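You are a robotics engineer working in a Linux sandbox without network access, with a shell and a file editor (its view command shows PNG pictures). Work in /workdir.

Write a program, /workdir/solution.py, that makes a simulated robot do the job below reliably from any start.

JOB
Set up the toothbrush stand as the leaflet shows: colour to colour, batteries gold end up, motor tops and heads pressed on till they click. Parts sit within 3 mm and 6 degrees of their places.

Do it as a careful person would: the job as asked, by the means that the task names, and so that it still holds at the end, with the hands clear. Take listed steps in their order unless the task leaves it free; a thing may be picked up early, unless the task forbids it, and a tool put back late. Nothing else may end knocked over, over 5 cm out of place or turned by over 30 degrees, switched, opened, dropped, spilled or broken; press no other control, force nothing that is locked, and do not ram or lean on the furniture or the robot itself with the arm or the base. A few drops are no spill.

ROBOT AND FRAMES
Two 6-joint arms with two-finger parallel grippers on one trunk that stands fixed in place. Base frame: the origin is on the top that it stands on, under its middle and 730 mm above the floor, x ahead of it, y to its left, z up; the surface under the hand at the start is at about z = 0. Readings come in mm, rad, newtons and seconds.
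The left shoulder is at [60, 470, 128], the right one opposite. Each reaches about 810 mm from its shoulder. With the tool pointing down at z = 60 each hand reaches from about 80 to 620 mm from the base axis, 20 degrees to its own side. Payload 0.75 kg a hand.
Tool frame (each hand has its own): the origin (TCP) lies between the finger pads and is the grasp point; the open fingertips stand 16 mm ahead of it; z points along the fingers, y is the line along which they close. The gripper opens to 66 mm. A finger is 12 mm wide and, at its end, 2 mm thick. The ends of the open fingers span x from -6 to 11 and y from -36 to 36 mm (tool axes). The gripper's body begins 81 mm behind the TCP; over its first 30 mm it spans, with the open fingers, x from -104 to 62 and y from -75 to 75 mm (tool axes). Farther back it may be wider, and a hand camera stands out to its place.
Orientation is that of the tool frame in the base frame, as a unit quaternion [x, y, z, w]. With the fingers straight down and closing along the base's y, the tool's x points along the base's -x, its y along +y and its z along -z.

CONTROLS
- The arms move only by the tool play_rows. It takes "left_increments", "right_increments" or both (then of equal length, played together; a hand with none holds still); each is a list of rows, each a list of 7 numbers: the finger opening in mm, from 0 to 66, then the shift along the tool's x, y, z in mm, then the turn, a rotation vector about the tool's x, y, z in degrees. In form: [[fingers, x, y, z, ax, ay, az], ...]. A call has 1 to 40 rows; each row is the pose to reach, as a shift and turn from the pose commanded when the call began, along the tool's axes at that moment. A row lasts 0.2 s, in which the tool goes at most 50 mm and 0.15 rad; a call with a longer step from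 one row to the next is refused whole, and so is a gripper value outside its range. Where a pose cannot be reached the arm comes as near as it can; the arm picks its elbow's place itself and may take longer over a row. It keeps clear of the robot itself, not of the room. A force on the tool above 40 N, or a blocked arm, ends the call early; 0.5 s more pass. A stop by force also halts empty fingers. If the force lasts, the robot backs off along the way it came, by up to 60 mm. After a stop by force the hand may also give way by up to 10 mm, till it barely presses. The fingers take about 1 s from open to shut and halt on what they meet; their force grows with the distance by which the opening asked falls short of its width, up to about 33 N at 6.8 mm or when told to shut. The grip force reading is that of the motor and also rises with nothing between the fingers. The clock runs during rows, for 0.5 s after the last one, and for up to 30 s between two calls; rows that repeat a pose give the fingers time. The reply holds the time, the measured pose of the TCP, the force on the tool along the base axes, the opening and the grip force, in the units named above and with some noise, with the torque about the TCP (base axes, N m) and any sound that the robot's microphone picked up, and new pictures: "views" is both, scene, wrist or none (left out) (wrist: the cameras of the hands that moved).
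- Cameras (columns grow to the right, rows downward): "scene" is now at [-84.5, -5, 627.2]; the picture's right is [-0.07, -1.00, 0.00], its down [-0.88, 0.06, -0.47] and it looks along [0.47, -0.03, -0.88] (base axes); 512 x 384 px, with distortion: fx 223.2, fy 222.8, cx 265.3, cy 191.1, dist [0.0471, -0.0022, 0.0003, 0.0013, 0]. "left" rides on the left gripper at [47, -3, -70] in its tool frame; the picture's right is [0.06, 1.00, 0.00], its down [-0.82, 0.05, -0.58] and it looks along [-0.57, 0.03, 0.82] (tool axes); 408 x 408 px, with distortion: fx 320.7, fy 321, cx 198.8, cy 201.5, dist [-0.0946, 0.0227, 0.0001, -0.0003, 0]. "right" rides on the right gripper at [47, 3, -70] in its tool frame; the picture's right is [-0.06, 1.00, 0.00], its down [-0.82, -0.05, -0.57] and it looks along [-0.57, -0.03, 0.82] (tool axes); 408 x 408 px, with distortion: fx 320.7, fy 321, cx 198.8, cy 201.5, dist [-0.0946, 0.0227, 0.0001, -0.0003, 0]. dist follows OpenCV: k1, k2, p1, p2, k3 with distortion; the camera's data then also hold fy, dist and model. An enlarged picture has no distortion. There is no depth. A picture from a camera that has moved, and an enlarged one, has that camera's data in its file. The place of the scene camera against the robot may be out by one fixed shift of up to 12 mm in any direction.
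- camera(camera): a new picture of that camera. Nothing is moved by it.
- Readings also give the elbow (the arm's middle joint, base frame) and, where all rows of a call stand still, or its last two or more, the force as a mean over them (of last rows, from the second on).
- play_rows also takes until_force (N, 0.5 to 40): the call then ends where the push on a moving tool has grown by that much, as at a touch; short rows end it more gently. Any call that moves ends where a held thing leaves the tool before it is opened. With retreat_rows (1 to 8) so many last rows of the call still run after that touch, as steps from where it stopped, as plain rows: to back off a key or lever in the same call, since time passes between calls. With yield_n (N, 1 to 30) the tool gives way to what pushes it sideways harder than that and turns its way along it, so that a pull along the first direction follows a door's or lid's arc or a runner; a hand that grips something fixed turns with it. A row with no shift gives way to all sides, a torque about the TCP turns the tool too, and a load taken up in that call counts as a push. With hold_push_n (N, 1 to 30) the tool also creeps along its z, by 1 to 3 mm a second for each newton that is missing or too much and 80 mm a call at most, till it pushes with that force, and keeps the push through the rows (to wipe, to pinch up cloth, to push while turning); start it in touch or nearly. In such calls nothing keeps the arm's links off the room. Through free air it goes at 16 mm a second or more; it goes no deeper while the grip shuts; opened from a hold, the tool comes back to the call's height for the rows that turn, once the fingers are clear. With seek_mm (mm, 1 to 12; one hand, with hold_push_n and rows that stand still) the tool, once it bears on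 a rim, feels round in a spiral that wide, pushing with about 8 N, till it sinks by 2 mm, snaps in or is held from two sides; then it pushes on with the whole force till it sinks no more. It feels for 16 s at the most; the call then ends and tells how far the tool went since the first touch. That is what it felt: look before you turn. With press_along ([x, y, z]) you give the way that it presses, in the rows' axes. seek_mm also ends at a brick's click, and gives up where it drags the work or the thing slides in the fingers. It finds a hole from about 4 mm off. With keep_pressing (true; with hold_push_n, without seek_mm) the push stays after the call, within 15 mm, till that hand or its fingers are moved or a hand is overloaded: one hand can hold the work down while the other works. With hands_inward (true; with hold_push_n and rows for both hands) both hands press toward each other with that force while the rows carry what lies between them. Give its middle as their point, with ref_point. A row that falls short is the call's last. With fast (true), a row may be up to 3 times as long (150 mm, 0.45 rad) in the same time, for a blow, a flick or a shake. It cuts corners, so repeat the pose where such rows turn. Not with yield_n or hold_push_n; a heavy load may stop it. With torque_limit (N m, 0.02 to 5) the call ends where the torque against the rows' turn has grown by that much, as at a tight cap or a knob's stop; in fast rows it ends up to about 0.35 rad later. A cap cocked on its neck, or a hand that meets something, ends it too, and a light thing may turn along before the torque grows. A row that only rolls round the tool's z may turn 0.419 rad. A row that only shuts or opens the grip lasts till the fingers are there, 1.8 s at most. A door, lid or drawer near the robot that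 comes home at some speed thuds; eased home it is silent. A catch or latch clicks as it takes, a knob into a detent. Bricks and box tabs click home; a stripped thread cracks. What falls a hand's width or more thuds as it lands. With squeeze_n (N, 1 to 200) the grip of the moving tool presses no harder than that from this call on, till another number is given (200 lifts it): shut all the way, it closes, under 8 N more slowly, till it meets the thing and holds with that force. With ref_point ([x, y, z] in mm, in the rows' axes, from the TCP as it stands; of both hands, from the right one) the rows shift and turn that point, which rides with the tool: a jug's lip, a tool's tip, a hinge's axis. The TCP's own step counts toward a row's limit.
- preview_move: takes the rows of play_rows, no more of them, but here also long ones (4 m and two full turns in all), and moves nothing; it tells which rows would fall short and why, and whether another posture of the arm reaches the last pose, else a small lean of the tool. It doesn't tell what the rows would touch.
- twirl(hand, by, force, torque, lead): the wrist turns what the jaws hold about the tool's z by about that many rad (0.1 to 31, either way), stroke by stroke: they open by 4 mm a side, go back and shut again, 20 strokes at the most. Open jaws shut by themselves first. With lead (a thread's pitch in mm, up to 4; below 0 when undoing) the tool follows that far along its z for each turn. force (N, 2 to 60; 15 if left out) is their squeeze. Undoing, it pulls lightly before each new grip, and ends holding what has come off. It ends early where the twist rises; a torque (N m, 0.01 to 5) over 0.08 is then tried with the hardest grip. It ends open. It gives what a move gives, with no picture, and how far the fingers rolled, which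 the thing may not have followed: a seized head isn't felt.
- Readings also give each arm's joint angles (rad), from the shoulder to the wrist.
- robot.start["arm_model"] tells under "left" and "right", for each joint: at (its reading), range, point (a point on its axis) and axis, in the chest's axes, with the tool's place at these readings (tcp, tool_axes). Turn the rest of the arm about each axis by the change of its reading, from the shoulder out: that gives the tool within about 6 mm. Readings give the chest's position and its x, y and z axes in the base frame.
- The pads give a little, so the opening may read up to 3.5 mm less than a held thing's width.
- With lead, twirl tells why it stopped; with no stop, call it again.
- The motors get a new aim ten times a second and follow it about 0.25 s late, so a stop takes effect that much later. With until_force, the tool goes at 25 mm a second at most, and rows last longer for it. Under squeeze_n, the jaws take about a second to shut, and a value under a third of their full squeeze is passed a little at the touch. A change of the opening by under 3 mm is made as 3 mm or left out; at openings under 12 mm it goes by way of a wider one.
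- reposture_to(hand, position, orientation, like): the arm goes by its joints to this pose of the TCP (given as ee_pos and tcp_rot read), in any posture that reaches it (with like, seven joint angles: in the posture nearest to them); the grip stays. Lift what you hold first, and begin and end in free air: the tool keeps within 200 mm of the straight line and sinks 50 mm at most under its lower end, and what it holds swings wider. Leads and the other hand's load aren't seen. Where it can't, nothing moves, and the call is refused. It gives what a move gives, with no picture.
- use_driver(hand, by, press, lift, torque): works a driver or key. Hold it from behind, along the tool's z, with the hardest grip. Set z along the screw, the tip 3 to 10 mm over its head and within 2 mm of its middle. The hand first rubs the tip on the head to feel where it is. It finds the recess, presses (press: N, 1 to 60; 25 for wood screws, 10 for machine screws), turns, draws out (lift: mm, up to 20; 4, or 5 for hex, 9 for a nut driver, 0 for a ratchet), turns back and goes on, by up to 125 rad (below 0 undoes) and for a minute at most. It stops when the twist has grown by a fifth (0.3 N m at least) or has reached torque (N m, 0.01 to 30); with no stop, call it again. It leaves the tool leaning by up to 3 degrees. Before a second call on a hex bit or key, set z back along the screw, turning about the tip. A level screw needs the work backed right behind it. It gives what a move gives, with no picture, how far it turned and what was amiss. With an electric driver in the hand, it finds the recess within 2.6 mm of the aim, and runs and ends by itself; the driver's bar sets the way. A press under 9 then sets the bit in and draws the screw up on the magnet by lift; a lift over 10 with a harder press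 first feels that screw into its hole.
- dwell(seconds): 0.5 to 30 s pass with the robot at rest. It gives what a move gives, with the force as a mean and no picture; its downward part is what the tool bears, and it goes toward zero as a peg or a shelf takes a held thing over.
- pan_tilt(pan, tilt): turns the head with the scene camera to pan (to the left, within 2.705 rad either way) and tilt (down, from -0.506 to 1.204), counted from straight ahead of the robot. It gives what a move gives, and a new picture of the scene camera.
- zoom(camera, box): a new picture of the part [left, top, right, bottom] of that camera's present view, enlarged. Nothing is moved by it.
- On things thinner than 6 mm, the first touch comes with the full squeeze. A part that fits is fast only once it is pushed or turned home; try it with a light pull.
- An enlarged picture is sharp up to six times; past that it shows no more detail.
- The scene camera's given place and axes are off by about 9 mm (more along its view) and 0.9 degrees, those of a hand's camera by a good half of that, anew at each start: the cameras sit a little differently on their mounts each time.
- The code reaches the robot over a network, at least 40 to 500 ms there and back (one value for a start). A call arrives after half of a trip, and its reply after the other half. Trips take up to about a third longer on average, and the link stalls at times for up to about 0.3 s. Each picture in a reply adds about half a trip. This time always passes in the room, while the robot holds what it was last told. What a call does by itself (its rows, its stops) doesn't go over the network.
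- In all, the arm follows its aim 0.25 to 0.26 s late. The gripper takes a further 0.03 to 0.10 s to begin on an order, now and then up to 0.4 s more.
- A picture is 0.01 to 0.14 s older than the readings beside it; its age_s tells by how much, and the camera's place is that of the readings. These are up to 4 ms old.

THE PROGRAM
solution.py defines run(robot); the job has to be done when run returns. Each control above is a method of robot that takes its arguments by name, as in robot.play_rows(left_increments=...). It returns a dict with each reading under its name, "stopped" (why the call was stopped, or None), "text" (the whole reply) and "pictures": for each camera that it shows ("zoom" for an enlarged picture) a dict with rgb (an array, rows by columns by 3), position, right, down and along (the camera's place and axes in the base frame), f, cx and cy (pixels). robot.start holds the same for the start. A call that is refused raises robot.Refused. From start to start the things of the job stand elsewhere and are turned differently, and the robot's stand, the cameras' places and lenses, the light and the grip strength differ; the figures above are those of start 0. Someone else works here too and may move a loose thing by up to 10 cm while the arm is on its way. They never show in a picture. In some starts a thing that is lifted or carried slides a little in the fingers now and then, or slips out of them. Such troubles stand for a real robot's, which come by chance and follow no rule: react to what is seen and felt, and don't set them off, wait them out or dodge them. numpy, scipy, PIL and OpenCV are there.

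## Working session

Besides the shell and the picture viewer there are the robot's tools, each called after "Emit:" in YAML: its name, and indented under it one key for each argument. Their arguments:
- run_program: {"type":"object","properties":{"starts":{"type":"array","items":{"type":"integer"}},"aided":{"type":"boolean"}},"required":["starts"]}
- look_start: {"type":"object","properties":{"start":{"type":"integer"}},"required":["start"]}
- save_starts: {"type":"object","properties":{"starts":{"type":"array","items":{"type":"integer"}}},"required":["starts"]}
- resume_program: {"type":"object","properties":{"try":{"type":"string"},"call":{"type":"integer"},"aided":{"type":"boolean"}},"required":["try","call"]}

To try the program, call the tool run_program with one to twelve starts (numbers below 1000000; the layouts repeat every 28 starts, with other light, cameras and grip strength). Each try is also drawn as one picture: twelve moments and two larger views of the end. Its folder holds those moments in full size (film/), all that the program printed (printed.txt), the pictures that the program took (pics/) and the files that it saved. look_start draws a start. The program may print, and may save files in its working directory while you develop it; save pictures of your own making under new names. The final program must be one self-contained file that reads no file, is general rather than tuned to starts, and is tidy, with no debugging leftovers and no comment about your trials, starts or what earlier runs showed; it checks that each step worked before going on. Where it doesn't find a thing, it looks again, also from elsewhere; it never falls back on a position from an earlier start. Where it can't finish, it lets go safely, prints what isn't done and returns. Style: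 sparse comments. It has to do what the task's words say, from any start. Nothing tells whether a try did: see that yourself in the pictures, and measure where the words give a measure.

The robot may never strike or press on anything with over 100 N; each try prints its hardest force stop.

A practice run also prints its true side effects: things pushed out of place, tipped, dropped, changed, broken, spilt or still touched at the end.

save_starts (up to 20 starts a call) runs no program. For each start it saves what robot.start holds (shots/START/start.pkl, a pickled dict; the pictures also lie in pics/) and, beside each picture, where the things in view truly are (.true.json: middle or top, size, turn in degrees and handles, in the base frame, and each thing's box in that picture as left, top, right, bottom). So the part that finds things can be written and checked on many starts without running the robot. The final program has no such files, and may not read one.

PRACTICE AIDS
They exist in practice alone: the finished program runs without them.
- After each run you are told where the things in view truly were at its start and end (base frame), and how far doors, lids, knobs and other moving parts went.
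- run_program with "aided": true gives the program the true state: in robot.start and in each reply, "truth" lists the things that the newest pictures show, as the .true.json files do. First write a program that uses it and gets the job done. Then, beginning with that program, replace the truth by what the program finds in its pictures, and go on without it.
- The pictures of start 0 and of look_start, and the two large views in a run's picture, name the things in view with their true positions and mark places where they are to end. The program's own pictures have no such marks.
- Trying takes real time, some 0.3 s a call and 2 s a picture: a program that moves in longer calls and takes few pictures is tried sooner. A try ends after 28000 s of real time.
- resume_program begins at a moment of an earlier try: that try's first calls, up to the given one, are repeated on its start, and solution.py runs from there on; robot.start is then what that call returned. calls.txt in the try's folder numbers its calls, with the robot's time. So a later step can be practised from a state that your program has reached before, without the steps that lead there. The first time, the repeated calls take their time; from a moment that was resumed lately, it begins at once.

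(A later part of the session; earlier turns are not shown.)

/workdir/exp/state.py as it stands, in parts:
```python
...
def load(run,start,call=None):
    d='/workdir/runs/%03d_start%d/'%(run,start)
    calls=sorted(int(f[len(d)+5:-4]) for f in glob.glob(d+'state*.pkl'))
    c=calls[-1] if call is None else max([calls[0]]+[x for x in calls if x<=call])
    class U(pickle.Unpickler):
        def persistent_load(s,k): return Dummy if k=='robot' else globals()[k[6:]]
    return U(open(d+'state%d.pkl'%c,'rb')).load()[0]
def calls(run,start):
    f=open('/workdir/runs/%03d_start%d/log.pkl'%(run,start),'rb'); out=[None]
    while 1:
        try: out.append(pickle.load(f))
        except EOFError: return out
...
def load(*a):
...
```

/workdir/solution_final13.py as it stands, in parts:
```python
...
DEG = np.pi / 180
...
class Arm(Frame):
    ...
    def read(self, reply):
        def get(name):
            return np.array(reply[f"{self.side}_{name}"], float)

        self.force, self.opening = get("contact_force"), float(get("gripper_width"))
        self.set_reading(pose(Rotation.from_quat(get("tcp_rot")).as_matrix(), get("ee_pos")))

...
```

View /workdir/runs/046_start21/film.png

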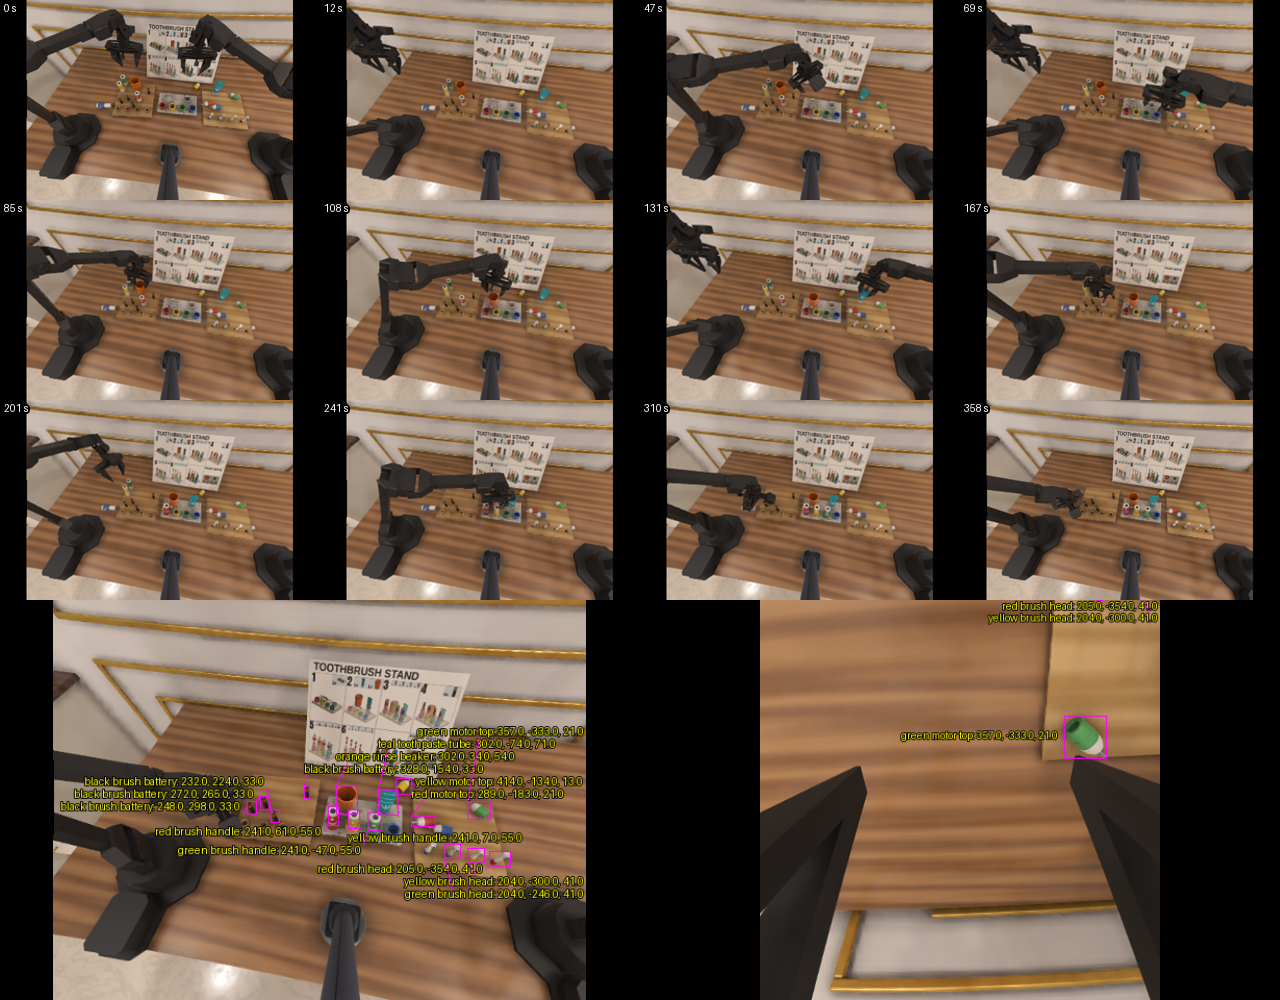

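```bash
cd /workdir && cat src/07_hand.py; sed -n 1,129p src/05_arm.py
```

```text
# Moving a hand and taking pictures.

FULL_OPENING = 66.0
STIFFNESS = np.array([87, 265, 227, 45, 75, 25]) * 1000.0  # of the joints, in N mm per rad


class Stopped(Trouble):
    """The robot ended a move early."""


def weight_levers(q):
    """The torque of the arm's own weight on each joint, in units of about 1 N m."""
    frames = links(q)
    elbow, wrist, tool = frames[2][:3, 3], frames[3][:3, 3], frames[6][:3, 3]
    masses = [(1, 0.8, elbow / 2), (3, 0.9, (elbow + wrist) / 2),
              (6, 1.0, 0.6 * wrist + 0.4 * tool)]
    motion = twists(q)
    return sum(-0.00981 * mass * (motion[2] + np.cross(motion[3:].T, at)[:, 2])
               * (np.arange(6) < n + 1)
               for n, mass, at in masses)


class Lag:
    """Learns how far each joint rests from its command: sag, a bias and a band of friction."""

    def __init__(self):
        self.terms = np.array([[0, 0, 0.2], [0.12, 0, 0.55], [0.14, 0, 0.45],
                               [0.5, 0, 0.15], [0.3, 0, 0.15], [0, 0, 0.3]]) * DEG
        self.P = np.array([np.diag(np.array([sag, 0.2, 0.12]) * DEG) ** 2
                           for sag in (0, 0.04, 0.04, 0.3, 0.3, 0)])

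    @staticmethod
    def features(q, way):
        return np.c_[weight_levers(q), np.ones(6), -way]

    def at(self, q, way):
        return (self.terms * self.features(q, way)).sum(1)

    def learn(self, q, way, lag):
        self.P[:, 1, 1] += (0.07 * DEG) ** 2
        x = self.features(q, way)
        Px = (self.P @ x[..., None])[..., 0]
        gain = Px / ((Px * x).sum(1) + (0.08 * DEG) ** 2)[:, None] * (np.abs(way) > 0.9)[:, None]
        self.terms += gain * np.clip(lag - self.at(q, way), -0.6 * DEG, 0.6 * DEG)[:, None]
        self.P -= gain[:, :, None] * Px[:, None]


class Hand(Arm):
    def __init__(self, belief, robot, side):
        super().__init__(belief, robot.start, side)
        self.robot, self.pair = robot, [self]
        self.lag = Lag()
        self.aim = None
        self.grip = self.width = FULL_OPENING
        self.park = pose(DOWN, (250, self.sign * 470, 270))

    def call(self, name, **arguments):
        try:
            reply = getattr(self.robot, name)(**arguments)
        except self.robot.Refused as refusal:
            self.aim = None
            raise Stopped(refusal) from None
        if self.held and any(word in str(reply.get("heard")) for word in ("snap", "click")):
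            self.held.clicked = True
        if name != "zoom":
            for hand in self.pair:
                hand.read(reply)
        return reply

    def resync(self):
        """Makes the commanded pose known by commanding the present one outright."""
        aim = self.mount @ links(self.q - self.lag.at(self.q, np.zeros(6)))[-1]
        self.call("reposture_to", hand=self.side, position=aim[:3, 3].tolist(),
                  orientation=Rotation.from_matrix(aim[:3, :3]).as_quat().tolist())
        self.aim = aim

    def play(self, aims, grips, **options):
        """Plays poses for the motors, each with an opening."""
        lead = difference(self.aim, aims[0])
        count = int(max(np.linalg.norm(lead[:3]) / 45, np.linalg.norm(lead[3:]) / 0.14))
        if count:
            shares = np.arange(1, count + 1)[:, None] / (count + 1)
            aims = np.vstack([nudged(self.aim, shares * lead), aims])
            grips = np.r_[[self.grip] * count, grips]
        for first in range(0, len(aims), 40):
            steps = inverse(self.aim) @ aims[first:first + 40]
            rows = np.c_[np.clip(grips[first:first + 40], 0, FULL_OPENING), steps[:, :3, 3],
                         turn_of(steps[:, :3, :3]) / DEG]
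            reply = self.call("play_rows", **{self.side + "_increments": rows.tolist()}, **options)
            self.aim, self.grip = aims[first:first + 40][-1], rows[-1, 0]
            if reply["stopped"] or "out of reach" in reply["text"]:
                self.aim = None
                raise Stopped(reply["stopped"] or "out of reach")
        return reply

    def drive(self, path, speed=1.0, grip=None, free=True):
        """Goes through joint readings, with the commands set off by the expected lag."""
        if self.aim is None:
            self.resync()
        path = np.vstack([self.q, np.clip(path, LOW + 2 * DEG, HIGH - 2 * DEG)])
        steps = (lambda T: inverse(T[:-1]) @ T[1:])(links(path)[-1])
        lengths = np.max([np.linalg.norm(steps[:, :3, 3], axis=1) / 36,
                          np.linalg.norm(turn_of(steps[:, :3, :3]), axis=1) / 0.11,
                          np.abs(np.diff(path, axis=0)).max(1) / 0.16], 0) / speed + 1e-6
        lengths *= np.interp(path[1:, 2], [STRETCHED, 1.0], [2.2, 1])
        total = lengths.sum()
        pace = np.ones(int(total + 1 + 1.4 * (total > 1)))
        pace[[0, -1]] = 0.3
        way, aims, before = np.zeros(6), [], self.q
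        for s in np.cumsum(pace) / pace.sum() * total:
            q = np.array([np.interp(s, np.r_[0, np.cumsum(lengths)], column) for column in path.T])
            way = np.clip(way + (q - before) / (0.04 * DEG), -1, 1)
            aims.append(q - self.lag.at(q, way))
            before = q
        grip = self.grip if grip is None else grip
        aims.append(aims[-1])
        reply = self.play(self.mount @ links(np.array(aims))[-1], np.full(len(aims), grip))
        lag = wrap(self.q - aims[-1])
        if np.abs(lag - self.lag.at(self.q, way)).max() > 5 * DEG:
            note('DESYNC', lag / DEG)  #D
            self.aim = None
            raise Stopped("the " + self.side + " hand does not follow")
        if free:
            self.lag.learn(self.q, way, lag)
        return reply

    def push(self, q, at, force):
        """Stays at the readings q and bears down on the point `at` with about that force."""
        motion = twists(q + self.offset())
        lever = motion[2] + np.cross(motion[3:].T, point(inverse(self.parent.pose()), at))[:, 2]
        torque = -force * lever
        aim = q - self.lag.at(q, np.clip(torque / 1000, -1, 1)) + torque / STIFFNESS
        if self.aim is None:
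            self.resync()
        self.play(self.mount @ links(np.array([aim] * 3))[-1], [self.grip] * 3)

    def feel_down(self, depth):
        """Sinks by up to that depth, until the tool meets something."""
        if self.aim is None:
            self.resync()
        aims = moved(self.aim, -EZ * np.arange(0, depth + 5, 5)[:, None])
        self.play(aims, np.full(len(aims), self.grip), until_force=8)

    def line(self, T, start=None):
        """Joint readings along the straight way to a true pose."""
        start = self.pose() if start is None else start
        step = difference(start, T)
        count = 1 + int(max(np.linalg.norm(step[:3]) / 12, np.linalg.norm(step[3:]) / 0.08))
        return self.solve(nudged(start, np.linspace(0, 1, count + 1)[1:, None] * step))

    def error(self, T):
        """How far the tool is from the pose T, in mm and in rad."""
        return np.linalg.norm(difference(self.pose(), T).reshape(2, 3), axis=1)

    def settle(self, T, within):
        """Goes to a pose and corrects what is left, but does not push on against what stops it."""
        stalls = 0
        for _ in range(6):
            before, (far, turned) = self.pose(), self.error(T)
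            if far < within and turned < within * DEG or stalls == 2:
                return
            self.drive(self.line(T), 0.3)
            stalls += self.error(before)[0] < max(0.7, far / 4)

    def set_grip(self, opening, **options):
        if self.aim is None:
            self.resync()
        aim = self.mount @ links(self.q - self.lag.at(self.q, np.zeros(6)))[-1]
        return self.play(np.array([aim] * 4), [self.grip] + [opening] * 3, **options)

    def view(self, at=None, zoom=1.0):
        """A picture from the hand's camera, enlarged about a point of the base frame."""
        f, centre = self.lens
        size = np.array(self.robot.start["pictures"][self.side]["rgb"].shape[1::-1])
        half = size / zoom / 2
        if at is not None:
            seen = point(inverse(self.camera.pose()), at)
            centre = centre + f * seen[:2] / max(seen[2], 1)
        centre = np.clip(centre, half, size - half)
        window = np.r_[centre - half, centre + half].tolist()
        picture = self.call("zoom", camera=self.side, box=window)["pictures"]["zoom"]
        self.set_reading(seen_from(picture) @ inverse(self.eye))
        return View(self.camera, picture["rgb"], picture["f"], (picture["cx"], picture["cy"]))


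class Head(Frame):
    """The scene camera, turned once to where it has the whole table in view."""

    def __init__(self, belief, robot):
        self.robot = robot
        self.wide = robot.pan_tilt(pan=0.15, tilt=1.0)["pictures"]["scene"]
        super().__init__(belief, None, seen_from(self.wide), spread(8, 0.8))

    def view(self, points, f=1100):
        """An enlarged view that takes in the points, stitched from as many pictures as needed."""
        seen = apply(inverse(self.pose()), points)
        seen = (seen[:, :2] / seen[:, 2:]).clip([-1.08, -0.55], [1.08, 0.55]) * f
        wide = self.wide
        tile = np.array(wide["rgb"].shape[1::-1])
        count = np.ceil((np.ptp(seen, axis=0) + 60 * (f < 1000)) / (tile - 24)).astype(int).clip(1)
        size = count * (tile - 24)
        centre = size / 2 - (seen.min(0) + seen.max(0)) / 2
        whole = np.zeros((size[1], size[0], 3), np.float32)
        for place in itertools.product(*map(range, count)):
            ray = ((np.array(place) + 0.5) * (tile - 24) - centre) / f
            k1, k2 = wide["dist"][:2]
            stretch = 1 + k1 * (ray @ ray) + k2 * (ray @ ray) ** 2
            at = wide["f"] * ray * stretch + (wide["cx"], wide["cy"])
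            half = tile * wide["f"] / f / 2
            at = np.clip(at, half, tile - half)
            window = np.r_[at - half, at + half].tolist()
            picture = self.robot.zoom(camera="scene", box=window)["pictures"]["zoom"]
            scale = f / picture["f"]
            to_whole = np.c_[np.eye(2) * scale,
                             centre - scale * np.array([picture["cx"], picture["cy"]])]
            layer = cv2.warpAffine(np.float32(picture["rgb"]) + 1, to_whole, tuple(size),
                                   flags=cv2.INTER_LINEAR, borderValue=(np.nan,) * 3)
            new = ~np.isnan(layer[..., 0])
            shared = new & (whole[..., 0] > 0)
            gain = whole[shared].mean(0) / layer[shared].mean(0) if shared.sum() > 200 else 1
            whole[new] = layer[new] * gain
        return View(self, np.uint8(whole.clip(0, 255)), f, centre)
# Kinematics. Joints: waist, shoulder, elbow, forearm roll, wrist pitch, tool roll.

UPPER, FORE, HAND, CRANK = 305.9, 300.0, 199.7, 0.1974
LOW = np.array([-175, -104, 2, -175, -105, -175]) * DEG
HIGH = np.array([175, 70, 178, 175, 126, 175]) * DEG
STRETCHED = 0.62  # with a straighter elbow than this, the force readings are of no use
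TOOL = np.array([-EZ, EY, EX]).T
DOWN = np.diag([-1.0, 1.0, -1.0])
LIMBS = {  # rough solids, by the frame of links() that they ride on
    1: Shape([piece(ring(0, 60), ring(UPPER + 40, 60), OTHER)]),
    2: Shape([piece(sideways(-40, 0, 50), sideways(FORE + 30, 0, 50), OTHER)]),
    6: Shape([piece(square(-137, -109, 20, -27, 27), square(-90, -109, 20, -27, 27), OTHER),
              piece(square(-105, -38, 32, -77, 77), square(-72, -38, 32, -77, 77), OTHER),
              piece(square(-110, 20, 66, -18, 18), square(-66, 20, 66, -18, 18), OTHER),
              piece(ring(-HAND, 48), ring(-100, 48), OTHER)])}


def about(axis, angle):
    angle = np.asarray(angle, float)
    return turn(angle.reshape(-1, 1) * axis).reshape(angle.shape + (3, 3))


def links(q):
    """The frames at the six joints and at the TCP, from the shoulder."""
    q = np.moveaxis(q, -1, 0)
    waist = about(EZ, q[0])
    upper = waist @ about(EY, q[1] + CRANK)
    fore = waist @ about(EY, q[1] + q[2] - np.pi / 2)
    roll = fore @ about(EX, q[3])
    pitch = roll @ about(EY, q[4])
    tool = pitch @ about(EX, q[5]) @ TOOL
    elbow = upper[..., 2] * UPPER
    wrist = elbow + fore[..., 0] * FORE
    return [pose(waist), pose(upper), pose(fore, elbow), pose(roll, wrist), pose(pitch, wrist),
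            pose(tool, wrist), pose(tool, wrist + tool[..., 2] * HAND)]


def twists(q):
    """The motion that each joint gives, as columns."""
    frames = links(q)
    axes = np.array([T[:3, k] for T, k in zip(frames, (2, 1, 1, 0, 1, 2))])
    return np.vstack([np.cross([T[:3, 3] for T in frames[:6]], axes).T, axes.T])


def joints(T, least_elbow=CRANK):
    """Joint angles for tool poses given from the shoulder, or as near to them as it reaches."""
    x, y, z = np.moveaxis(T[..., :3, 3] - T[..., :3, 2] * HAND, -1, 0)
    far = np.sqrt(x * x + y * y + z * z)
    bend = np.arccos(np.clip((far ** 2 - UPPER ** 2 - FORE ** 2) / (2 * UPPER * FORE), -1, 1))
    bend = np.maximum(bend, least_elbow - CRANK)
    lean = np.arctan2(np.hypot(x, y), z)
    lean = lean - np.arctan2(FORE * np.sin(bend), UPPER + FORE * np.cos(bend))
    waist = np.arctan2(y, x)
    fore = about(EZ, waist) @ about(EY, lean + bend - np.pi / 2)
    W = np.swapaxes(fore, -1, -2) @ T[..., :3, :3] @ TOOL.T
    return np.stack([waist, lean - CRANK, bend + CRANK, np.arctan2(W[..., 1, 0], -W[..., 2, 0]),
                     np.arccos(np.clip(W[..., 0, 0], -1, 1)),
                     np.arctan2(W[..., 0, 1], W[..., 0, 2])], -1)


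def seen_from(picture):
    axes = np.array([picture["right"], picture["down"], picture["along"]], float).T
    return pose(Rotation.from_matrix(axes).as_matrix(), picture["position"])


class Arm(Frame):
    """The tool's true frame: the readings plus fixed joint errors and ones that drift."""

    FIXED = np.array([2.0, 2.0, 2.0, 2.0, 2.0, 2.0]) * DEG
    DRIFT = np.array([0.3, 0.6, 0.6, 0.4, 0.4, 0.3]) * DEG

    def __init__(self, belief, start, side):
        self.side = side
        self.sign = 1 if side == "left" else -1
        shoulder = np.array(start["arm_model"][side]["point"][1]) @ np.array(start["chest axes"])
        self.mount = pose(p=shoulder + start["chest position"])
        self.belief, self.parent = belief, Frame(belief, None, self.mount, spread(2, 0.3))
        self.errors = np.zeros(12)
        self.slot = belief.add(self, np.r_[self.FIXED, self.DRIFT])
        self.q = None
        self.read(start)
        picture = start["pictures"][side]
        self.lens = picture["f"], np.array([picture["cx"], picture["cy"]])
        self.eye = inverse(self.reading) @ seen_from(picture)
        self.camera = Frame(belief, self, self.eye, spread(4, 0.5))
        self.held = None

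    def read(self, reply):
        def get(name):
            return np.array(reply[f"{self.side}_{name}"], float)

        self.force, self.opening = get("contact_force"), float(get("gripper_width"))
        self.set_reading(pose(Rotation.from_quat(get("tcp_rot")).as_matrix(), get("ee_pos")))

    def set_reading(self, T):
        self.reading = T
        q = joints(inverse(self.mount) @ T)
        if self.q is not None:
            way = np.linalg.norm((q - self.q) * [1, 1, 1, 0.7, 0.7, 0.3])
            keep = np.exp(-way / 3 - 0.01 * np.tanh(np.abs(q - self.q) / (0.3 * DEG)))
            P, drift = self.belief.P, slice(self.slot.start + 6, self.slot.stop)
            P[drift] *= keep[:, None]
            P[:, drift] *= keep
            P[drift, drift] += np.diag((1 - keep ** 2) * self.DRIFT ** 2)
            self.errors[6:] *= keep
        self.q = q
        self.correct(np.zeros(12))

    def offset(self):
        return self.errors[:6] + self.errors[6:]

    def correct(self, step):
        self.errors += step
        self.local = links(self.q + self.offset())[-1]

    def jacobian(self):
        J = self.parent.jacobian()
        J[:, self.slot] += np.tile(adjoint(self.parent.pose()) @ twists(self.q + self.offset()), 2)
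        return J

    def solve(self, T):
        """The readings at which the tool truly has these poses."""
        return joints(inverse(self.parent.pose()) @ T, STRETCHED + self.offset()[2]) - self.offset()

    def solids(self, camera):
        """What there may be of this arm in a camera's view, with poses in the camera."""
        frames = inverse(camera.pose()) @ self.parent.pose() @ links(self.q + self.offset())
        limbs = [] if camera is self.camera else [(shape, frames[k]) for k, shape in LIMBS.items()]
        return limbs + [(fingers_shape(round(self.opening, 1)), frames[6])]
```

```bash
cd /workdir && sed -n 286,400p src/09_job.py; cat > /tmp/t1.py <<'E'
exec(open('/workdir/exp/state.py').read())
np.set_printoptions(precision=3,suppress=True,linewidth=200)
C=calls(46,21)
for i in range(166,178):
    c=C[i]
    print(i,type(c),[type(x) for x in c] if isinstance(c,(list,tuple)) else list(c))
    break
E
python3 /tmp/t1.py; sed -n 1,60p exp/debug.py
```

```text
            note('   hover at %.0f' % np.linalg.norm(difference(hover, part.pose() @ grasp)[:3]))  #D
            far, turned = hand.error(hover)
            if far < 10 and turned < 0.1 and abs(hand.grip - opening) < 3:
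                break
            self.travel(hand, hover, opening)
            if part.state == "loose" and not attempt:
                self.glance()
            seen = self.confirm(hand, part)

        def target(far):
            T = part.pose() @ grasp
            if self.planner.hand_room(T, opening, [part]) < 2:  # the planned lean has room
                T = pose(hover[:3, :3], point(T, PAD) - hover[:3, :3] @ PAD)
            return moved(T, way * far)

        for far, within in ((18, 2.5), (0, 1.5)):
            hand.settle(target(far), within)
            seen = self.confirm(hand, part, 1.4) or seen
            if not seen and len(part.shunned) < 2:
                raise Trouble("the " + part.name + " cannot be made out")
            if hand.error(target(far))[0] > 8:
                raise Trouble("the " + part.name + " has moved")
        hand.settle(target(0), 1.5)
        note('at grasp', difference(part.pose() @ grasp, hand.pose()) / spread(1, 1))  #D
        hand.set_grip(0, squeeze_n=GRASPS[part.kind][2])
        note('closed %.1f want %.1f' % (hand.opening, width))  #D
        if not max(width - 5, 1) < hand.opening < width + 2.5:
            hand.set_grip(opening)
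            raise Trouble("missed the " + part.name)
        self.hold(hand, part)
        return hand, onward

    @staticmethod
    def hold(hand, part):
        """The fingers have shut on the part, which centres it between them."""
        T = inverse(hand.pose()) @ part.pose()
        height = point(inverse(T), PAD)[2]
        R = frame(T[:3, 2] * [1, 0, 1], T[:3, 0])
        part.put(hand, pose(R, point(T, EZ * height) * [1, 0, 1] - R[:, 2] * height))
        part.loosen(spread([1.5, 0.4, 1.5], [1, 3, 0 if part.shape.is_round else 3]), part.pinch())
        part.state, part.clicked = "held", False
        hand.held, hand.width = part, hand.opening

    def choose(self, hand, poses, left):
        """Which of the poses suits the part as it now sits in the hand."""
        part = hand.held
        tools = poses @ inverse(part.local)
        opening = opening_for(part, inverse(part.local))
        costs = self.planner.tool_costs(tools, opening, [part], left, 3)
        costs = costs[self.hands.index(hand)] + left
        costs += 0.05 * np.linalg.norm(tools[:, :3, :3] - hand.pose()[:3, :3], axis=(1, 2))
        if np.isinf(costs.min()):
            raise Trouble("nowhere to put the " + part.name)
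        return costs.argmin()

    def lower(self, hand, place, entry):
        """Lowers the held part to the pose that place() gives, which it enters by `entry`."""
        part, aside = hand.held, np.zeros(3)
        within, zoom = (1.0, 1.0) if entry and part.kind == "head" else (1.8, 1.3)
        keen = part.kind != "battery"  # its black end is hard to tell from the bore below

        def tool(height):
            return moved(place(), aside) @ pose(p=EZ * height) @ inverse(part.local)

        def off():
            return difference(moved(place(), aside), part.pose())

        def hover():
            for _ in range(6):
                if np.hypot(*off()[:2]) > 10 or np.linalg.norm(off()[3:]) > 12 * DEG:
                    self.travel(hand, tool(entry + 25), hand.opening)
                    self.confirm(hand, part)
                hand.drive(hand.line(tool(entry + 6)), 0.3)
                self.confirm(hand, part, zoom, np.zeros(3), keen)
                note(' hover', off() / spread(1, 1))  #D
                miss = max(np.hypot(*off()[:2]) / within, np.linalg.norm(off()[3:]) / (1.5 * DEG))
                if miss < 1:
                    break
            if miss > 4:
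                raise Trouble("the " + part.name + " cannot be lined up")

        self.travel(hand, tool(entry + 25), hand.opening)
        plain = self.confirm(hand, part)
        for attempt in range(7):
            aside = turn(EZ * 2.4 * attempt) @ EX * (within + 0.6) * (attempt > 1)
            hover()
            hand.drive(hand.line(tool(entry - 8 if entry else -2)), 0.15, free=False)
            note(' entered', off() / spread(1, 1), hand.force)  #D
            if not entry:
                return
            if off()[2] > entry - 4 and part.kind not in SNAPPING:
                wiggle = moved(tool(entry - 7), np.vstack([CIRCLE[::30] * 4, -EZ]))
                hand.drive(hand.solve(wiggle), 0.1, free=False)
                note(' wiggled', off() / spread(1, 1), hand.force)  #D
            if off()[2] < entry - 2 and np.hypot(*off()[:2]) < 4.5:
                if part.kind == "head":
                    self.bear_down(hand, PERCHING)
                    self.confirm(hand, part)
                else:
                    bottom = 1 if part.kind == "battery" else -2
                    hand.drive(hand.line(tool(bottom)), 0.2, free=False)
                note(' down', off() / spread(1, 1), hand.force)  #D
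                deep = entry - 3 if part.kind in SNAPPING else min(entry - 4, 5 + 2 * attempt)
                straight = np.hypot(*off()[:2]) < 7.5 and np.hypot(*off()[3:5]) < 6 * DEG
                will_do = straight or part.kind != "head" or attempt > 2
                if part.clicked or off()[2] < deep and will_do:
                    return
            if attempt and off()[2] > entry + 4:
                break
            hand.drive(hand.line(moved(hand.pose(), EZ * (entry + 25 - off()[2]))), 0.3)
            self.seat(part)[0].loosen(spread([0.3, 0.3, 0], [0.3, 0.3, 0.3]))
            if not (self.confirm(hand, part) or self.confirm(hand, part, 1.3)) and plain:
                raise Trouble("the " + part.name + " has shifted in the fingers")
        raise Trouble("the " + part.name + " does not go in")

166 <class 'tuple'> [<class 'str'>, <class 'dict'>, <class 'dict'>]
import pickle, time, traceback, os, sys, io
DEBUG=0
np.set_printoptions(precision=1,suppress=True,linewidth=250)
_N=[0]; _CALLS=[0]; _T0=time.time()
def note(*a):
    with open('dbg.txt','a') as f: print('%d'%_CALLS[0],*a,file=f)
def canvas(view,k=1):
    im=np.clip(view.rgb**2-8+.5,0,255).astype(np.uint8)
    return cv2.resize(im,None,fx=k,fy=k,interpolation=cv2.INTER_CUBIC) if k!=1 else im
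def snap(scene,view,tag='',res={}):
    im=canvas(view)
    for th in scene.known():
        T=inverse(view.camera.pose())@th.pose()
        if not view.shows(view.project(apply(T,th.shape.skin[0][::10]))).any(): continue
        pts=model_edges(view,th.shape,T,scene.solids(view,th))[0]
        u=(view.project(apply(T,pts))+.5).astype(int); im[u[:,1],u[:,0]]={True:(255,0,255),False:(255,0,0),None:(0,255,255)}[res.get(th)]
    _N[0]+=1; cv2.putText(im,'%d %s'%(_N[0],tag),(3,14),0,.5,(255,255,0)); cv2.imwrite('v%03d.jpg'%_N[0],im[...,::-1],[1,92]); return _N[0]
def dump_look(scene,view,hand,thing):
    C=inverse(view.camera.pose()); things=scene.fixtures+scene.parts
    d=dict(rgb=cv2.imencode('.png',canvas(view))[1],f=view.f,centre=view.centre,target=things.index(thing),camera=view.camera.pose(),
      things=[(t.state,t.faced,C@t.pose(),scene.belief.doubt(view.camera,t)) for t in things],fingers=[(a.opening,C@a.pose()) for a in scene.arms if view.camera in(a.camera,scene.head)])
    pickle.dump(d,open('l%03d.pkl'%(_N[0]+1),'wb'))
    return view.camera.pose(),C@thing.pose()
def report_look(scene,view,hand,thing,seen,before):
    d=difference(before[1],inverse(view.camera.pose())@thing.pose()); d[:3]+=np.cross(d[3:],thing.shape.middle)
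    gone=[k.name for k,r in seen.items() if r is False]
    note('  v%d'%snap(scene,view,thing.name,seen),seen.get(thing),'d',d/spread(1,1),'cam %.1f'%np.linalg.norm(difference(before[0],view.camera.pose())[:3]),'n%d'%sum(r is True for r in seen.values()),*(['GONE']+gone if gone else []),truth_note(scene,thing))
_TRUTH=[None]
def truth_note(scene,thing):
    if not _TRUTH[0] or not thing.colour: return ''
    out=[]; things=_TRUTH[0]['things'] if isinstance(_TRUTH[0],dict) else _TRUTH[0]
    for p in scene.parts:
        if p.colour==thing.colour and p.kind!='battery':
            for t in things:
                if t['name'].startswith(p.colour) and t['name'].endswith(p.kind) and (p is thing or p.kind=='handle'):
                    out.append('%s true z%d yaw %d tilt %d est z%.0f yaw %.1f tilt %.0f'%(p.kind,t['centre'][2],t['yaw'],t['tilt'],point(p.pose(),p.shape.middle)[2],yaw_of(p.pose())/DEG-90,tilt_of(p.pose())/DEG))
    return ' | '.join(out)
class Recorder:
    """Logs every call (without pictures)."""
    def __init__(s,robot): s._r=robot; s.start=robot.start; s.Refused=robot.Refused; s._f=open('log.pkl','wb')
    def __getattr__(s,name):
        def call(**k):
            _CALLS[0]+=1
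            try: r=getattr(s._r,name)(**k)
            except s.Refused as e:
                note('REFUSED',name,e); raise
            pickle.dump((name,k,{a:b for a,b in r.items() if a!='pictures'}),s._f); s._f.flush()
            if 'truth' in r: _TRUTH[0]=r['truth']
            if r.get('stopped'): note('STOPPED',r['stopped'])
            for key in r:
                if 'sound' in key or 'heard' in key: note('SOUND',key,r[key])
            return r
        return call
class _P(pickle.Pickler):
    def persistent_id(s,o):
        if isinstance(o,Recorder): return 'robot'
        if isinstance(o,type) and globals().get(o.__name__) is o and o.__module__==Job.__module__: return 'class '+o.__name__
def checkpoint(job,part,name=None):
    note('=====',part.name,'%.0fs'%(time.time()-_T0))
    with open(name or 'state%d.pkl'%_CALLS[0],'wb') as f: _P(f).dump((job,job.hands[0].robot.start,_N[0]))
```

```bash
cd /workdir && cat > /tmp/t1.py <<'E'
exec(open('/workdir/exp/state.py').read())
np.set_printoptions(precision=3,suppress=True,linewidth=200)
C=calls(46,21)
for i in range(166,175):
    n,k,r=C[i]
    print(i,n,r['left_ee_pos'],np.round(np.array(r['left_joint angles'])/DEG,1),r['left_contact_force'],r['left_gripper_width'])
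    if n=='play_rows': print('    rows',len(k['left_increments']),np.round(k['left_increments'][-1],1))
print(C[174][2]['text'][:1500])
print(np.round(C[174][1]['left_increments'],2))
import pickle,glob
s=pickle.load(open(glob.glob('/workdir/shots/*/start.pkl')[0],'rb'))
print(s['arm_model']['left']['range'], np.array(s['arm_model']['left']['range'])/DEG)
E
python3 /tmp/t1.py; cat src/08_plan.py
```

```text
166 play_rows [212.8, 383.5, 19.1] [ 45.2  -4.5   0.  144.1 -16.   59.9 -28.4] [0.1, 1.1, -0.3] 24.8
    rows 4 [ 0.  -2.1  1.6 -3.6 -0.6 -0.6 -0.1]
167 play_rows [213.0, 382.4, 59.3] [ 45.5 -11.3   0.  140.7 -14.7  69.8 -31.4] [0.2, 0.5, -5.6] 24.8
    rows 6 [  0.   14.2   0.  -41.   -0.3  -0.2   0.4]
# Planning: grasps, places to set a part down on the way, and routes that keep clear.

TURNS = flat(0, 0, np.arange(24)[:, None] * 15 * DEG)
BODY = np.array(  # spheres (x, y, z, radius) round the rail, the cameras and the wrist
    [(x, y, -90, 17) for x in (-20, -2, 16) for y in range(-60, 61, 20)]
    + [(51, y, -83, 17) for y in (-6, 6)] + [(34, 0, -92, 14)]
    + [(x, y, z, 20) for x, z in ((-88, -108), (-88, -122), (-64, -112), (-40, -110))
       for y in (-9, 9)]
    + [(0, 0, z, 42) for z in (-125, -160, -200)], float)
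GRASPS = {  # heights on the axis with their costs, how far the fingers pass the axis, squeeze
    "beaker": ({62: 0, 48: 0.2, 30: 1}, (9, 6), 18),
    "tube": ({88: 0, 65: 0.2, 40: 0.5}, (8, 5.5), 20),
    "handle": ({70: 0, 58: 0.2, 42: 0.4, 15: 1}, (9, 6), 30),
    "battery": ({45: 0, 36: 1, 22: 1}, (6.5, 4.6), 25),
    "top": ({21: 0, 14: 0.2, 54: 4}, (9, 6), 33),
    "head": ({13: 0, 9: 0.5}, (6.5, 4.6), 33)}
TILTS = np.r_[0, np.outer([15, 30, 40, 50, 60, 75, 90, 115, 135], [-1, 1]).ravel()] * DEG
EYE, SIGHT = np.array([47.0, 0, -70]), unit(np.array([-0.33, 0, 0.94]))
GAP = 5.0
RELAY_COST = 5.0


class Blocked(Trouble):
    """There is no free way; nothing has been moved."""


@functools.lru_cache(64)
def hand_spheres(opening):
    """Points on the fingers and spheres round the rest of the hand, in the tool frame."""
    z = np.array([16, 11, 5, -2, -10, -18, -27, -36, -46, -58, -70])
    x0, x1, inner, outer = (np.interp(-z, [-16, 36, 50, 75], column) for column in
                            ([-1.4, -20.2, -26, -26], [8.5, 23, 30, 32],
                             [0, 5.1, 6.3, 6.3], [1.8, 23.3, 29, 32]))
    finger = [np.c_[x0 + (x1 - x0) * a, side * (opening / 2 + y), z, 0 * z]
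              for a in (0, 0.5, 1) for y in (inner, outer) for side in (1, -1)]
    return np.vstack(finger + [BODY])


def grasp_width(part, grasps):
    """How wide the part is between the fingers, for tool poses in its frame."""
    height = point(grasps, PAD)[..., 2]
    if part.kind != "tube":
        return 2 * np.interp(height, *part.girth.T)
    thin, wide = (np.interp(height, TUBE[:, 0], TUBE[:, k]) for k in (1, 2))
    return 2 * np.hypot(thin * grasps[..., 0, 1], (wide + 1.5) * grasps[..., 1, 1])


def upper_side(part):
    """The direction round the axis of a lying part that faces up."""
    up = part.pose()[2, :3]
    return np.arctan2(up[1], up[0]) if part.kind != "tube" and abs(up[2]) < 0.9 else 0


def grasp_table(part):
    """Tool poses in the part's frame, by variant and azimuth, with their costs."""
    heights, bites, _ = GRASPS[part.kind]
    tools, costs = [], []
    for (height, cost), tilt, bite in itertools.product(heights.items(), TILTS, bites):
        depth = min((bite - 5 * abs(np.cos(tilt))) / max(abs(np.sin(tilt)), 0.01), bites[0])
        if bite == bites[0] or abs(tilt) > 35 * DEG:
            R = turn(EY * tilt) @ DOWN
            tools.append(pose(R, EZ * height - R @ [3.5, 0, 16 - max(depth, 0)]))
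            costs.append(cost + 0.7 * (bite != bites[0]))
    tools = TURNS @ flat(0, 0, upper_side(part)) @ np.array(tools)[:, None]
    costs = np.array(costs)[:, None] + np.zeros(len(TURNS))
    across = np.abs(tools[..., 0, 1])
    tips = point(tools, PAD)[..., 2]
    sights = unit(np.array([point(tools, EYE - EZ * back) - part.spot for back in (0, 45)]))
    costs += 0.6 * np.maximum(17 - np.arccos(np.abs(sights[..., 2]).max(0)) / DEG, 0)
    if part.kind == "head":
        frontal = np.abs(unit(sights[0, ..., :2])[..., 0])
        costs += 8 * np.maximum(frontal - 0.7, 0) + 1.5 * (frontal < 0.3)
    if part.kind == "handle" and part.faced:
        costs[(across > 0.7) & (np.abs(tips - 54) < 11)] = np.inf
    if part.kind == "tube":
        costs += 2.5 * across * (tips > 45)
        costs[np.minimum(across, np.abs(tools[..., 1, 1])) > 0.1 + 0.3 * (tips < 45)] = np.inf
    for width in np.unique(grasp_width(part, tools).round()):
        at = grasp_width(part, tools).round() == width
        spheres = hand_spheres(width)
        spheres = spheres[spheres[:, 2] < -5]
        points = apply(tools[at], spheres[:, :3])
        gaps = np.min([block_distance(block, points) for block in part.shape.blocks], 0)
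        costs[at] += np.where((gaps - spheres[:, 3]).min(1) < -0.5, np.inf, 0)
    return tools, costs


def opening_for(part, grasps):
    """An opening with which the fingers pass all that the part has above the grasp."""
    width = grasp_width(part, grasps)
    across, along = np.abs(grasps[..., 0, 1]), np.abs(grasps[..., 1, 1])
    passes = np.abs(grasps[..., 2, 2]) > 0.8
    if part.kind == "head":
        width = np.maximum(width, 2 * (10.5 * across + 7 * along) * passes + 2)
    if part.kind == "tube":
        width = np.maximum(width, 43 * along * passes)
    return np.minimum(np.ceil(width / 2 + GAP) * 2, FULL_OPENING)


class Planner:
    def __init__(self, scene):
        self.scene = scene
        self.shunned = []

    def room(self, points, radii, but=()):
        """The least distance of each row of spheres from the table and all that stands on it."""
        radii, most = np.broadcast_to(radii, points.shape[:-1]), 20.0
        room = np.minimum(points[..., 2] - radii + 1.5, most)
        room = np.minimum(room, self.scene.far_edge - points[..., 0] - radii)
        near = points[..., 2] - radii < 220 + most
        for thing in self.scene.known(but):
            corners = apply(thing.pose(), thing.shape.corners[::4])
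            low, high = corners.min(0) - most - 5, corners.max(0) + most + 5
            at = near.copy() if thing is not self.scene.leaflet else np.ones_like(near)
            for k in range(3):
                at &= (points[..., k] + radii > low[k]) & (points[..., k] - radii < high[k])
            if at.any():
                gap = thing.distance(points[at]) - radii[at] + 1.5 * (thing in self.scene.boards)
                room[at] = np.minimum(room[at], gap - 4 * (thing is self.scene.leaflet))
        at = points[..., 0] - radii < 170 + most
        for block in self.scene.own:
            room[at] = np.minimum(room[at], block_distance(block, points[at]) - radii[at])
        return room.min(-1)

    def hand_room(self, tools, opening, but=()):
        spheres = hand_spheres(opening)
        return self.room(apply(tools, spheres[:, :3]), spheres[:, 3], but)

    @staticmethod
    def posture_cost(hand, tools, lift=45, slack=0):
        cost = 0
        for T in (tools, moved(tools, EZ * lift)):
            q = hand.solve(T)
            elbow, roll, pitch, spin = np.moveaxis(q[..., 2:], -1, 0)
            x, y, _ = np.moveaxis(point(T, -EZ * HAND), -1, 0)
            margin = np.minimum(np.minimum(q - LOW, HIGH - q).min(-1), pitch - 12 * DEG)
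            bad = (elbow < STRETCHED + (4 - slack) / 100) | (margin < (8 - slack) * DEG) \
                | (x < -5 * slack)
            strain = np.array([2 * (1.06 - elbow), 2 * (25 * DEG - margin), 2 * (0.7 - pitch),
                               (100 - x) / 40, (abs(y) - 560) / 25]).clip(0).sum(0)
            cost = cost + np.where(bad, np.inf, strain + 0.15 * roll ** 2 + 0.02 * spin ** 2)
        return cost

    def tool_costs(self, tools, openings, but, base=0, slack=0):
        """For each hand, the cost of having the tool at these poses; `slack` eases the limits."""
        costs = np.full((2,) + tools.shape[:-2], np.inf)
        at = np.isfinite(base + np.zeros(tools.shape[:-2])) & (tools[..., 2, 2] < 0.05 + slack / 30)
        at &= point(tools, (-30, 0, -95))[..., 2] > 40 - 2 * slack
        costs[:, at] = [self.posture_cost(hand, tools[at], slack=slack) for hand in self.scene.arms]
        openings = np.broadcast_to(openings, at.shape)
        for opening in np.unique(openings[at]):
            at = np.isfinite(costs).any(0) & (openings == opening)
            if at.any():
                room = self.hand_room(tools[at], opening, but)
                costs[:, at] += np.where(room > 1.5 - slack,
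                                         12 / np.maximum(room, 1) ** 1.5, np.inf)
        return costs

    def spots(self, part, goal):
        """Free places on flat ground: near the part, near its goal and between the arms."""
        scene = self.scene
        grid = np.mgrid[145:471:15, -440:561:15, :1].reshape(3, -1).T.astype(float)
        grid = grid[scene.on_table(grid, 60)]
        span = part.girth[:, 1].max() + 12
        grid[:, 2] = scene.ground(grid)
        grid = grid[(scene.ground(grid, span) == scene.ground(grid, -span))
                    & (grid[:, 2] < PLATE_Z)]
        gaps = [block_distance(block, grid + EZ * 60) for block in scene.own]
        for thing in scene.known([part]):
            if thing in scene.boards:
                local = apply(inverse(thing.pose()), grid + EZ * 14)
                gaps += [block_distance(block, local) + 25 for block in thing.shape.blocks[1:]]
            else:
                gaps.append(thing.distance(grid + EZ * 14).clip(0, 120))
        room = np.min(gaps, 0)
        for spot in self.shunned[-3:]:
            room[np.linalg.norm(grid - spot, axis=1) < 70] = 0
        here, there = part.pose()[:3, 3], goal[:3, 3]
        spots = []
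        for anchor in (here, (here + there) / 2, there, (200, 0, 0), (220, 120, 0), (220, -120, 0)):
            merit = np.where(room > span + 12, room.clip(0, 90), -np.inf) \
                - 0.25 * np.linalg.norm(grid - anchor, axis=1)
            if np.isfinite(merit.max()):
                spots.append(grid[merit.argmax()])
                room[np.linalg.norm(grid - spots[-1], axis=1) < 50] = 0
        return spots

    def taking_costs(self, part, grasps, base, but):
        """For each hand, the cost of these grasps of the part where it is now."""
        tools = part.pose() @ grasps
        costs = self.tool_costs(tools, opening_for(part, grasps), but, base) + base

        def apart(T):
            return np.linalg.norm(tools[..., :3, :3] - T[:3, :3], axis=(2, 3))

        costs += [0.05 * apart(hand.pose()) for hand in self.scene.arms]
        return costs + sum(3 * (apart(failed) < 0.5) for failed in part.shunned)

    def plan_twist(self, part, stroke):
        """The best grasp for turning a part where it stands, in the form that plan() gives."""
        grasps, base = grasp_table(part)
        after = self.tool_costs(part.pose() @ stroke @ grasps, opening_for(part, grasps),
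                                [part], base)
        costs = self.taking_costs(part, grasps, base, [part]) + 0.2 * after
        if part.kind == "head":
            costs += insertion_cost(part, grasps)
        else:
            costs += 3 + 2 * grasps[..., 2, 2] + unit(point(grasps, EYE)[..., :2])[..., 0]
        k, v, a = np.unravel_index(costs.argmin(), costs.shape)
        return costs.min(), self.scene.arms[k], grasps[v, a], None

    def plan(self, part, goal, aside=False, ignore=()):
        """The cheapest way to bring the part to the goal; with `aside`, via some free place.

        Returns the cost, the hand, the grasp, and the poses to go on to, each with the cost
        that is left from there. The first of these poses are the goal's TURNS.
        """
        but = [part, *ignore]
        grasps, base = grasp_table(part)
        openings = opening_for(part, grasps)
        tilt = np.arctan2(grasps[:, 0, 2, 0], -grasps[:, 0, 2, 2])[:, None]
        take = self.taking_costs(part, grasps, base, but)
        if not np.isfinite(take).any():
            return np.inf, None, None, None
        rolled = (np.arange(24)[:, None] + np.arange(24)) % 24
        poses, tables, left = [], [], []

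        def add(T, extra, cost_left):
            usable = np.where(np.isfinite(base).any(1), 0, np.inf)[:, None]
            costs = self.tool_costs(T @ grasps, openings, but, usable)
            poses.append(T @ TURNS)
            tables.append(np.moveaxis((costs + extra)[..., rolled], 2, 0))
            left.append(np.full(24, float(cost_left)))

        def best():
            for _ in range(3):
                held = np.array([(t + v[:, None, None, None]).min(0) for t, v in zip(tables, left)])
                for t, v in list(zip(tables, left))[1:]:
                    np.minimum(v, (t + base + held.min(0)).min((1, 2, 3)) + RELAY_COST, out=v)
            total = take + held[int(aside):].min(0, initial=np.inf)
            k, v, a = np.unravel_index(total.argmin(), take.shape)
            rest = np.concatenate([left[0] + (np.inf if aside else 0)] + left[1:])
            return total.min(), self.scene.arms[k], grasps[v, a], (np.vstack(poses), rest)

        add(goal, insertion_cost(part, grasps), 0)
        step = 12 if part.kind == "tube" else 1 if part.kind in ("beaker", "battery", "top") else 24
        left[0][np.arange(24) % step > 0] = np.inf
        if best()[0] < RELAY_COST + 1.5:
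            return best()
        spots, unknown = self.spots(part, goal), 4 * RELAY_COST if aside else np.inf
        for spot in spots:
            add(pose(p=spot), 0.3 * tilt ** 2, unknown)
        if best()[0] > 3 * RELAY_COST + aside * RELAY_COST:
            for spot, heading in itertools.product(spots[:3], TURNS[::3]):
                add(lying(part, heading, spot), 1.0, unknown + RELAY_COST)
        return best()

    def way_out(self, T, opening):
        """The direction in which the open hand comes free best: back along the fingers, or up."""
        ways = unit(np.array([-T[:3, 2], EZ - T[:3, 2], EZ]))
        tools = moved(T, ways[:, None] * np.arange(8, 50, 8)[:, None])
        room = self.hand_room(tools, opening).min(1).clip(None, 6) - [0, 0.5, 1]
        room -= 20 * np.isinf([self.posture_cost(hand, tools[:, -1], 0)
                               for hand in self.scene.arms]).all(0)
        return ways[room.argmax()]

    def hover(self, hand, T, way, opening):
        """The pose on the way to the grasp T for a first look, with the fingers still free."""
        tools = moved(T, way * np.arange(45, 95, 15)[:, None])
        merit = self.hand_room(tools, opening).clip(None, 11) - np.arange(len(tools))
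        return tools[np.argmax(merit - 30 * np.isinf(self.posture_cost(hand, tools, 0)))]

    def clearing(self, hand, T, opening, other):
        """The nearest pose on the way out from T where the hand may rise and change its opening."""
        ways = unit(np.array([-T[:3, 2], EZ - T[:3, 2], EZ]))
        openings = np.unique(np.linspace(opening, other, 4).round())

        def headroom(tools):
            above = moved(tools[..., None, :, :], EZ * np.arange(0, 130, 16)[:, None])
            return np.min([self.hand_room(above, width).min(-1) for width in openings], 0)

        if headroom(T) > 4:
            return T
        far = np.arange(0, 150, 10)
        tools = moved(T, ways[:, None] * far[:, None])
        passing = np.minimum.accumulate(self.hand_room(tools, round(opening)), 1)
        merit = headroom(tools).clip(-6, 6) + 4 * passing.clip(None, 2) - far / 50 \
            - 30 * (far > 0) * np.isinf(self.posture_cost(hand, tools, 0, 3))
        return tools[np.unravel_index(merit.argmax(), merit.shape)]

    @staticmethod
    def carried(hand, opening):
        """The spheres of the hand, as it is and at another opening, and of what it holds."""
        spheres = np.vstack([hand_spheres(round(width)) for width in (hand.opening, opening)])
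        spheres = np.unique(spheres, axis=0)
        if hand.held:
            beads, radii = hand.held.beads()
            spheres = np.vstack([spheres, np.c_[apply(hand.held.local, beads), radii * 1.2 + 1]])
        return spheres

    def route(self, hand, T, opening):
        """Joint readings for a way to the tool pose T that keeps clear of everything."""
        spheres, start = self.carried(hand, opening), hand.pose()

        def raised(T, lift):
            T = moved(T, EZ * lift)
            x, y, z = point(T, -EZ * HAND) - hand.mount[:3, 3]
            excess = np.hypot(x, y) - np.sqrt(max(578 ** 2 - z * z, 1))
            return moved(T, -unit(np.array([x, y, 0])) * max(excess, 0)) if lift else T

        def between(a, b, detour):
            stops = [a] + [np.r_[aloft[:3], q[3:]] for q in (a, b) if detour] + [b]
            return np.vstack([np.linspace(q, r, 2 + int(np.abs(r - q).max() / 0.03))[1:]
                              for q, r in zip(stops, stops[1:])])

        ways, aloft = [], hand.solve(pose(DOWN, (280, hand.sign * 220, 250)))
        heights = (0, 30, 70, 120, 180)
        for detour, *lifts in sorted(itertools.product((0, 400), heights, heights), key=sum):
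            if detour and any(ample > -8 and least > -0.5 for ample, least, _ in ways):
                break
            a, b = raised(start, lifts[0]), raised(T, lifts[1])
            path = np.vstack([hand.line(a), between(hand.solve(a), hand.solve(b), detour),
                              hand.line(T, b)])
            path = np.vstack([hand.q, np.clip(path, LOW + 2 * DEG, HIGH - 2 * DEG)])
            if np.abs(np.diff(path, axis=0)).max() > 0.5:
                continue
            frames = [hand.parent.pose() @ F for F in links(path + hand.offset())]
            points = apply(frames[-1], spheres[:, :3])
            room = self.room(points, spheres[:, 3], [hand.held])
            forearm = apply(frames[2], EX * [[150], [200], [250]])
            room = np.minimum(room, self.room(forearm, 38, [hand.held]))
            gone = np.r_[0, np.cumsum(np.linalg.norm(np.diff(points, axis=0), axis=2).max(1))]
            need = np.minimum(room[0] + 0.15 * (gone - 30).clip(0),
                              room[-1] + 0.15 * (gone[-1] - gone - 30).clip(0))
            ways.append(((room - need.clip(None, 16)).min(),
                         (room - need.clip(None, 2)).min(), path))
            if ways[-1][0] > -1:
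                return path
        _, least, path = max(ways, key=lambda way: way[0] + 3 * min(way[1], 0),
                             default=(0, -9, None))
        if least < -1.5:
            note('route', len(ways), least, start[:3, 3], T[:3, 3])  #D
            raise Blocked("no free way for the " + hand.side + " hand")
        return path

    def viewpoint(self, at, side=None, busy=None, shunned=(), ranges=(165, 210)):
        """A hand and a tool pose from which its camera sees a point, if given from that side."""
        best = np.inf, None, None
        around, tilt, far = (v.ravel() for v in np.meshgrid(
            np.arange(24) * 15 * DEG, np.array([10, -5, -20]) * DEG, ranges))
        R = about(EZ, around) @ about(EY, tilt) @ DOWN
        sight = R @ SIGHT
        tools = pose(R, at - sight * far[:, None] - R @ EYE)
        room = self.hand_room(tools, FULL_OPENING)
        cost = np.where(room > 15, far / 200, np.inf)
        steps = at - sight[:, None] * np.arange(35, 140, 8)[:, None]
        cost += 3 * (self.room(steps, 0, self.scene.boards) < 8)
        if side is not None:
            cost += 6 * (1 + unit(sight * [1, 1, 0]) @ side) + 3 * (1 + sight @ side)
        for T in shunned:
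            alike = unit(sight * [1, 1, 0]) @ unit(T[:3, :3] @ SIGHT * [1, 1, 0])
            cost += 5 * np.maximum(alike - 0.5, 0)
        for hand in self.scene.arms:
            costs = cost + self.posture_cost(hand, tools, 0) + 0.2 * (hand is not busy)
            if costs.min() < best[0]:
                best = costs.min(), hand, tools[costs.argmin()]
        return best[1:]


def lying(part, heading, spot):
    """The pose of a part that lies on its side at a spot."""
    slope = 0.053 * (part.kind == "beaker")
    T = heading @ pose(turn(EY * (np.pi / 2 - slope))) @ flat(0, 0, np.pi - upper_side(part))
    half = part.shape.middle[2]
    return moved(T, spot + EZ * (part.girth[:, 1].max() - slope * half) - T[:3, 2] * half)


def insertion_cost(part, grasps):
    """A tool that is near the part's axis pushes straight, and its camera has to see the seat."""
    tilt = np.arctan2(grasps[..., 2, 0], -grasps[..., 2, 2])
    cost = (tilt / (30 * DEG)) ** 2 * {"top": 2.5, "head": 1.5}.get(part.kind, 0.6)
    x, _, z = np.moveaxis(point(inverse(grasps), -6 * EZ) - EYE, -1, 0)
    cost += (np.maximum(np.abs(np.arctan2(-x, z) - 35 * DEG) - 22 * DEG, 0) / (4 * DEG)) ** 2
    if part.kind == "handle":
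        cost += 0.6 * (1 + unit(point(grasps, EYE)[..., :2])[..., 0])
    if part.kind == "top":
        cost += np.where(point(grasps, PAD)[..., 2] > 35, np.inf, 0)
    return cost + 3 * np.maximum(tilt, 0)Traceback (most recent call last):
  File "/tmp/t1.py", line 6, in <module>
    print(i,n,r['left_ee_pos'],np.round(np.array(r['left_joint angles'])/DEG,1),r['left_contact_force'],r['left_gripper_width'])
              ~^^^^^^^^^^^^^^^
KeyError: 'left_ee_pos'
```

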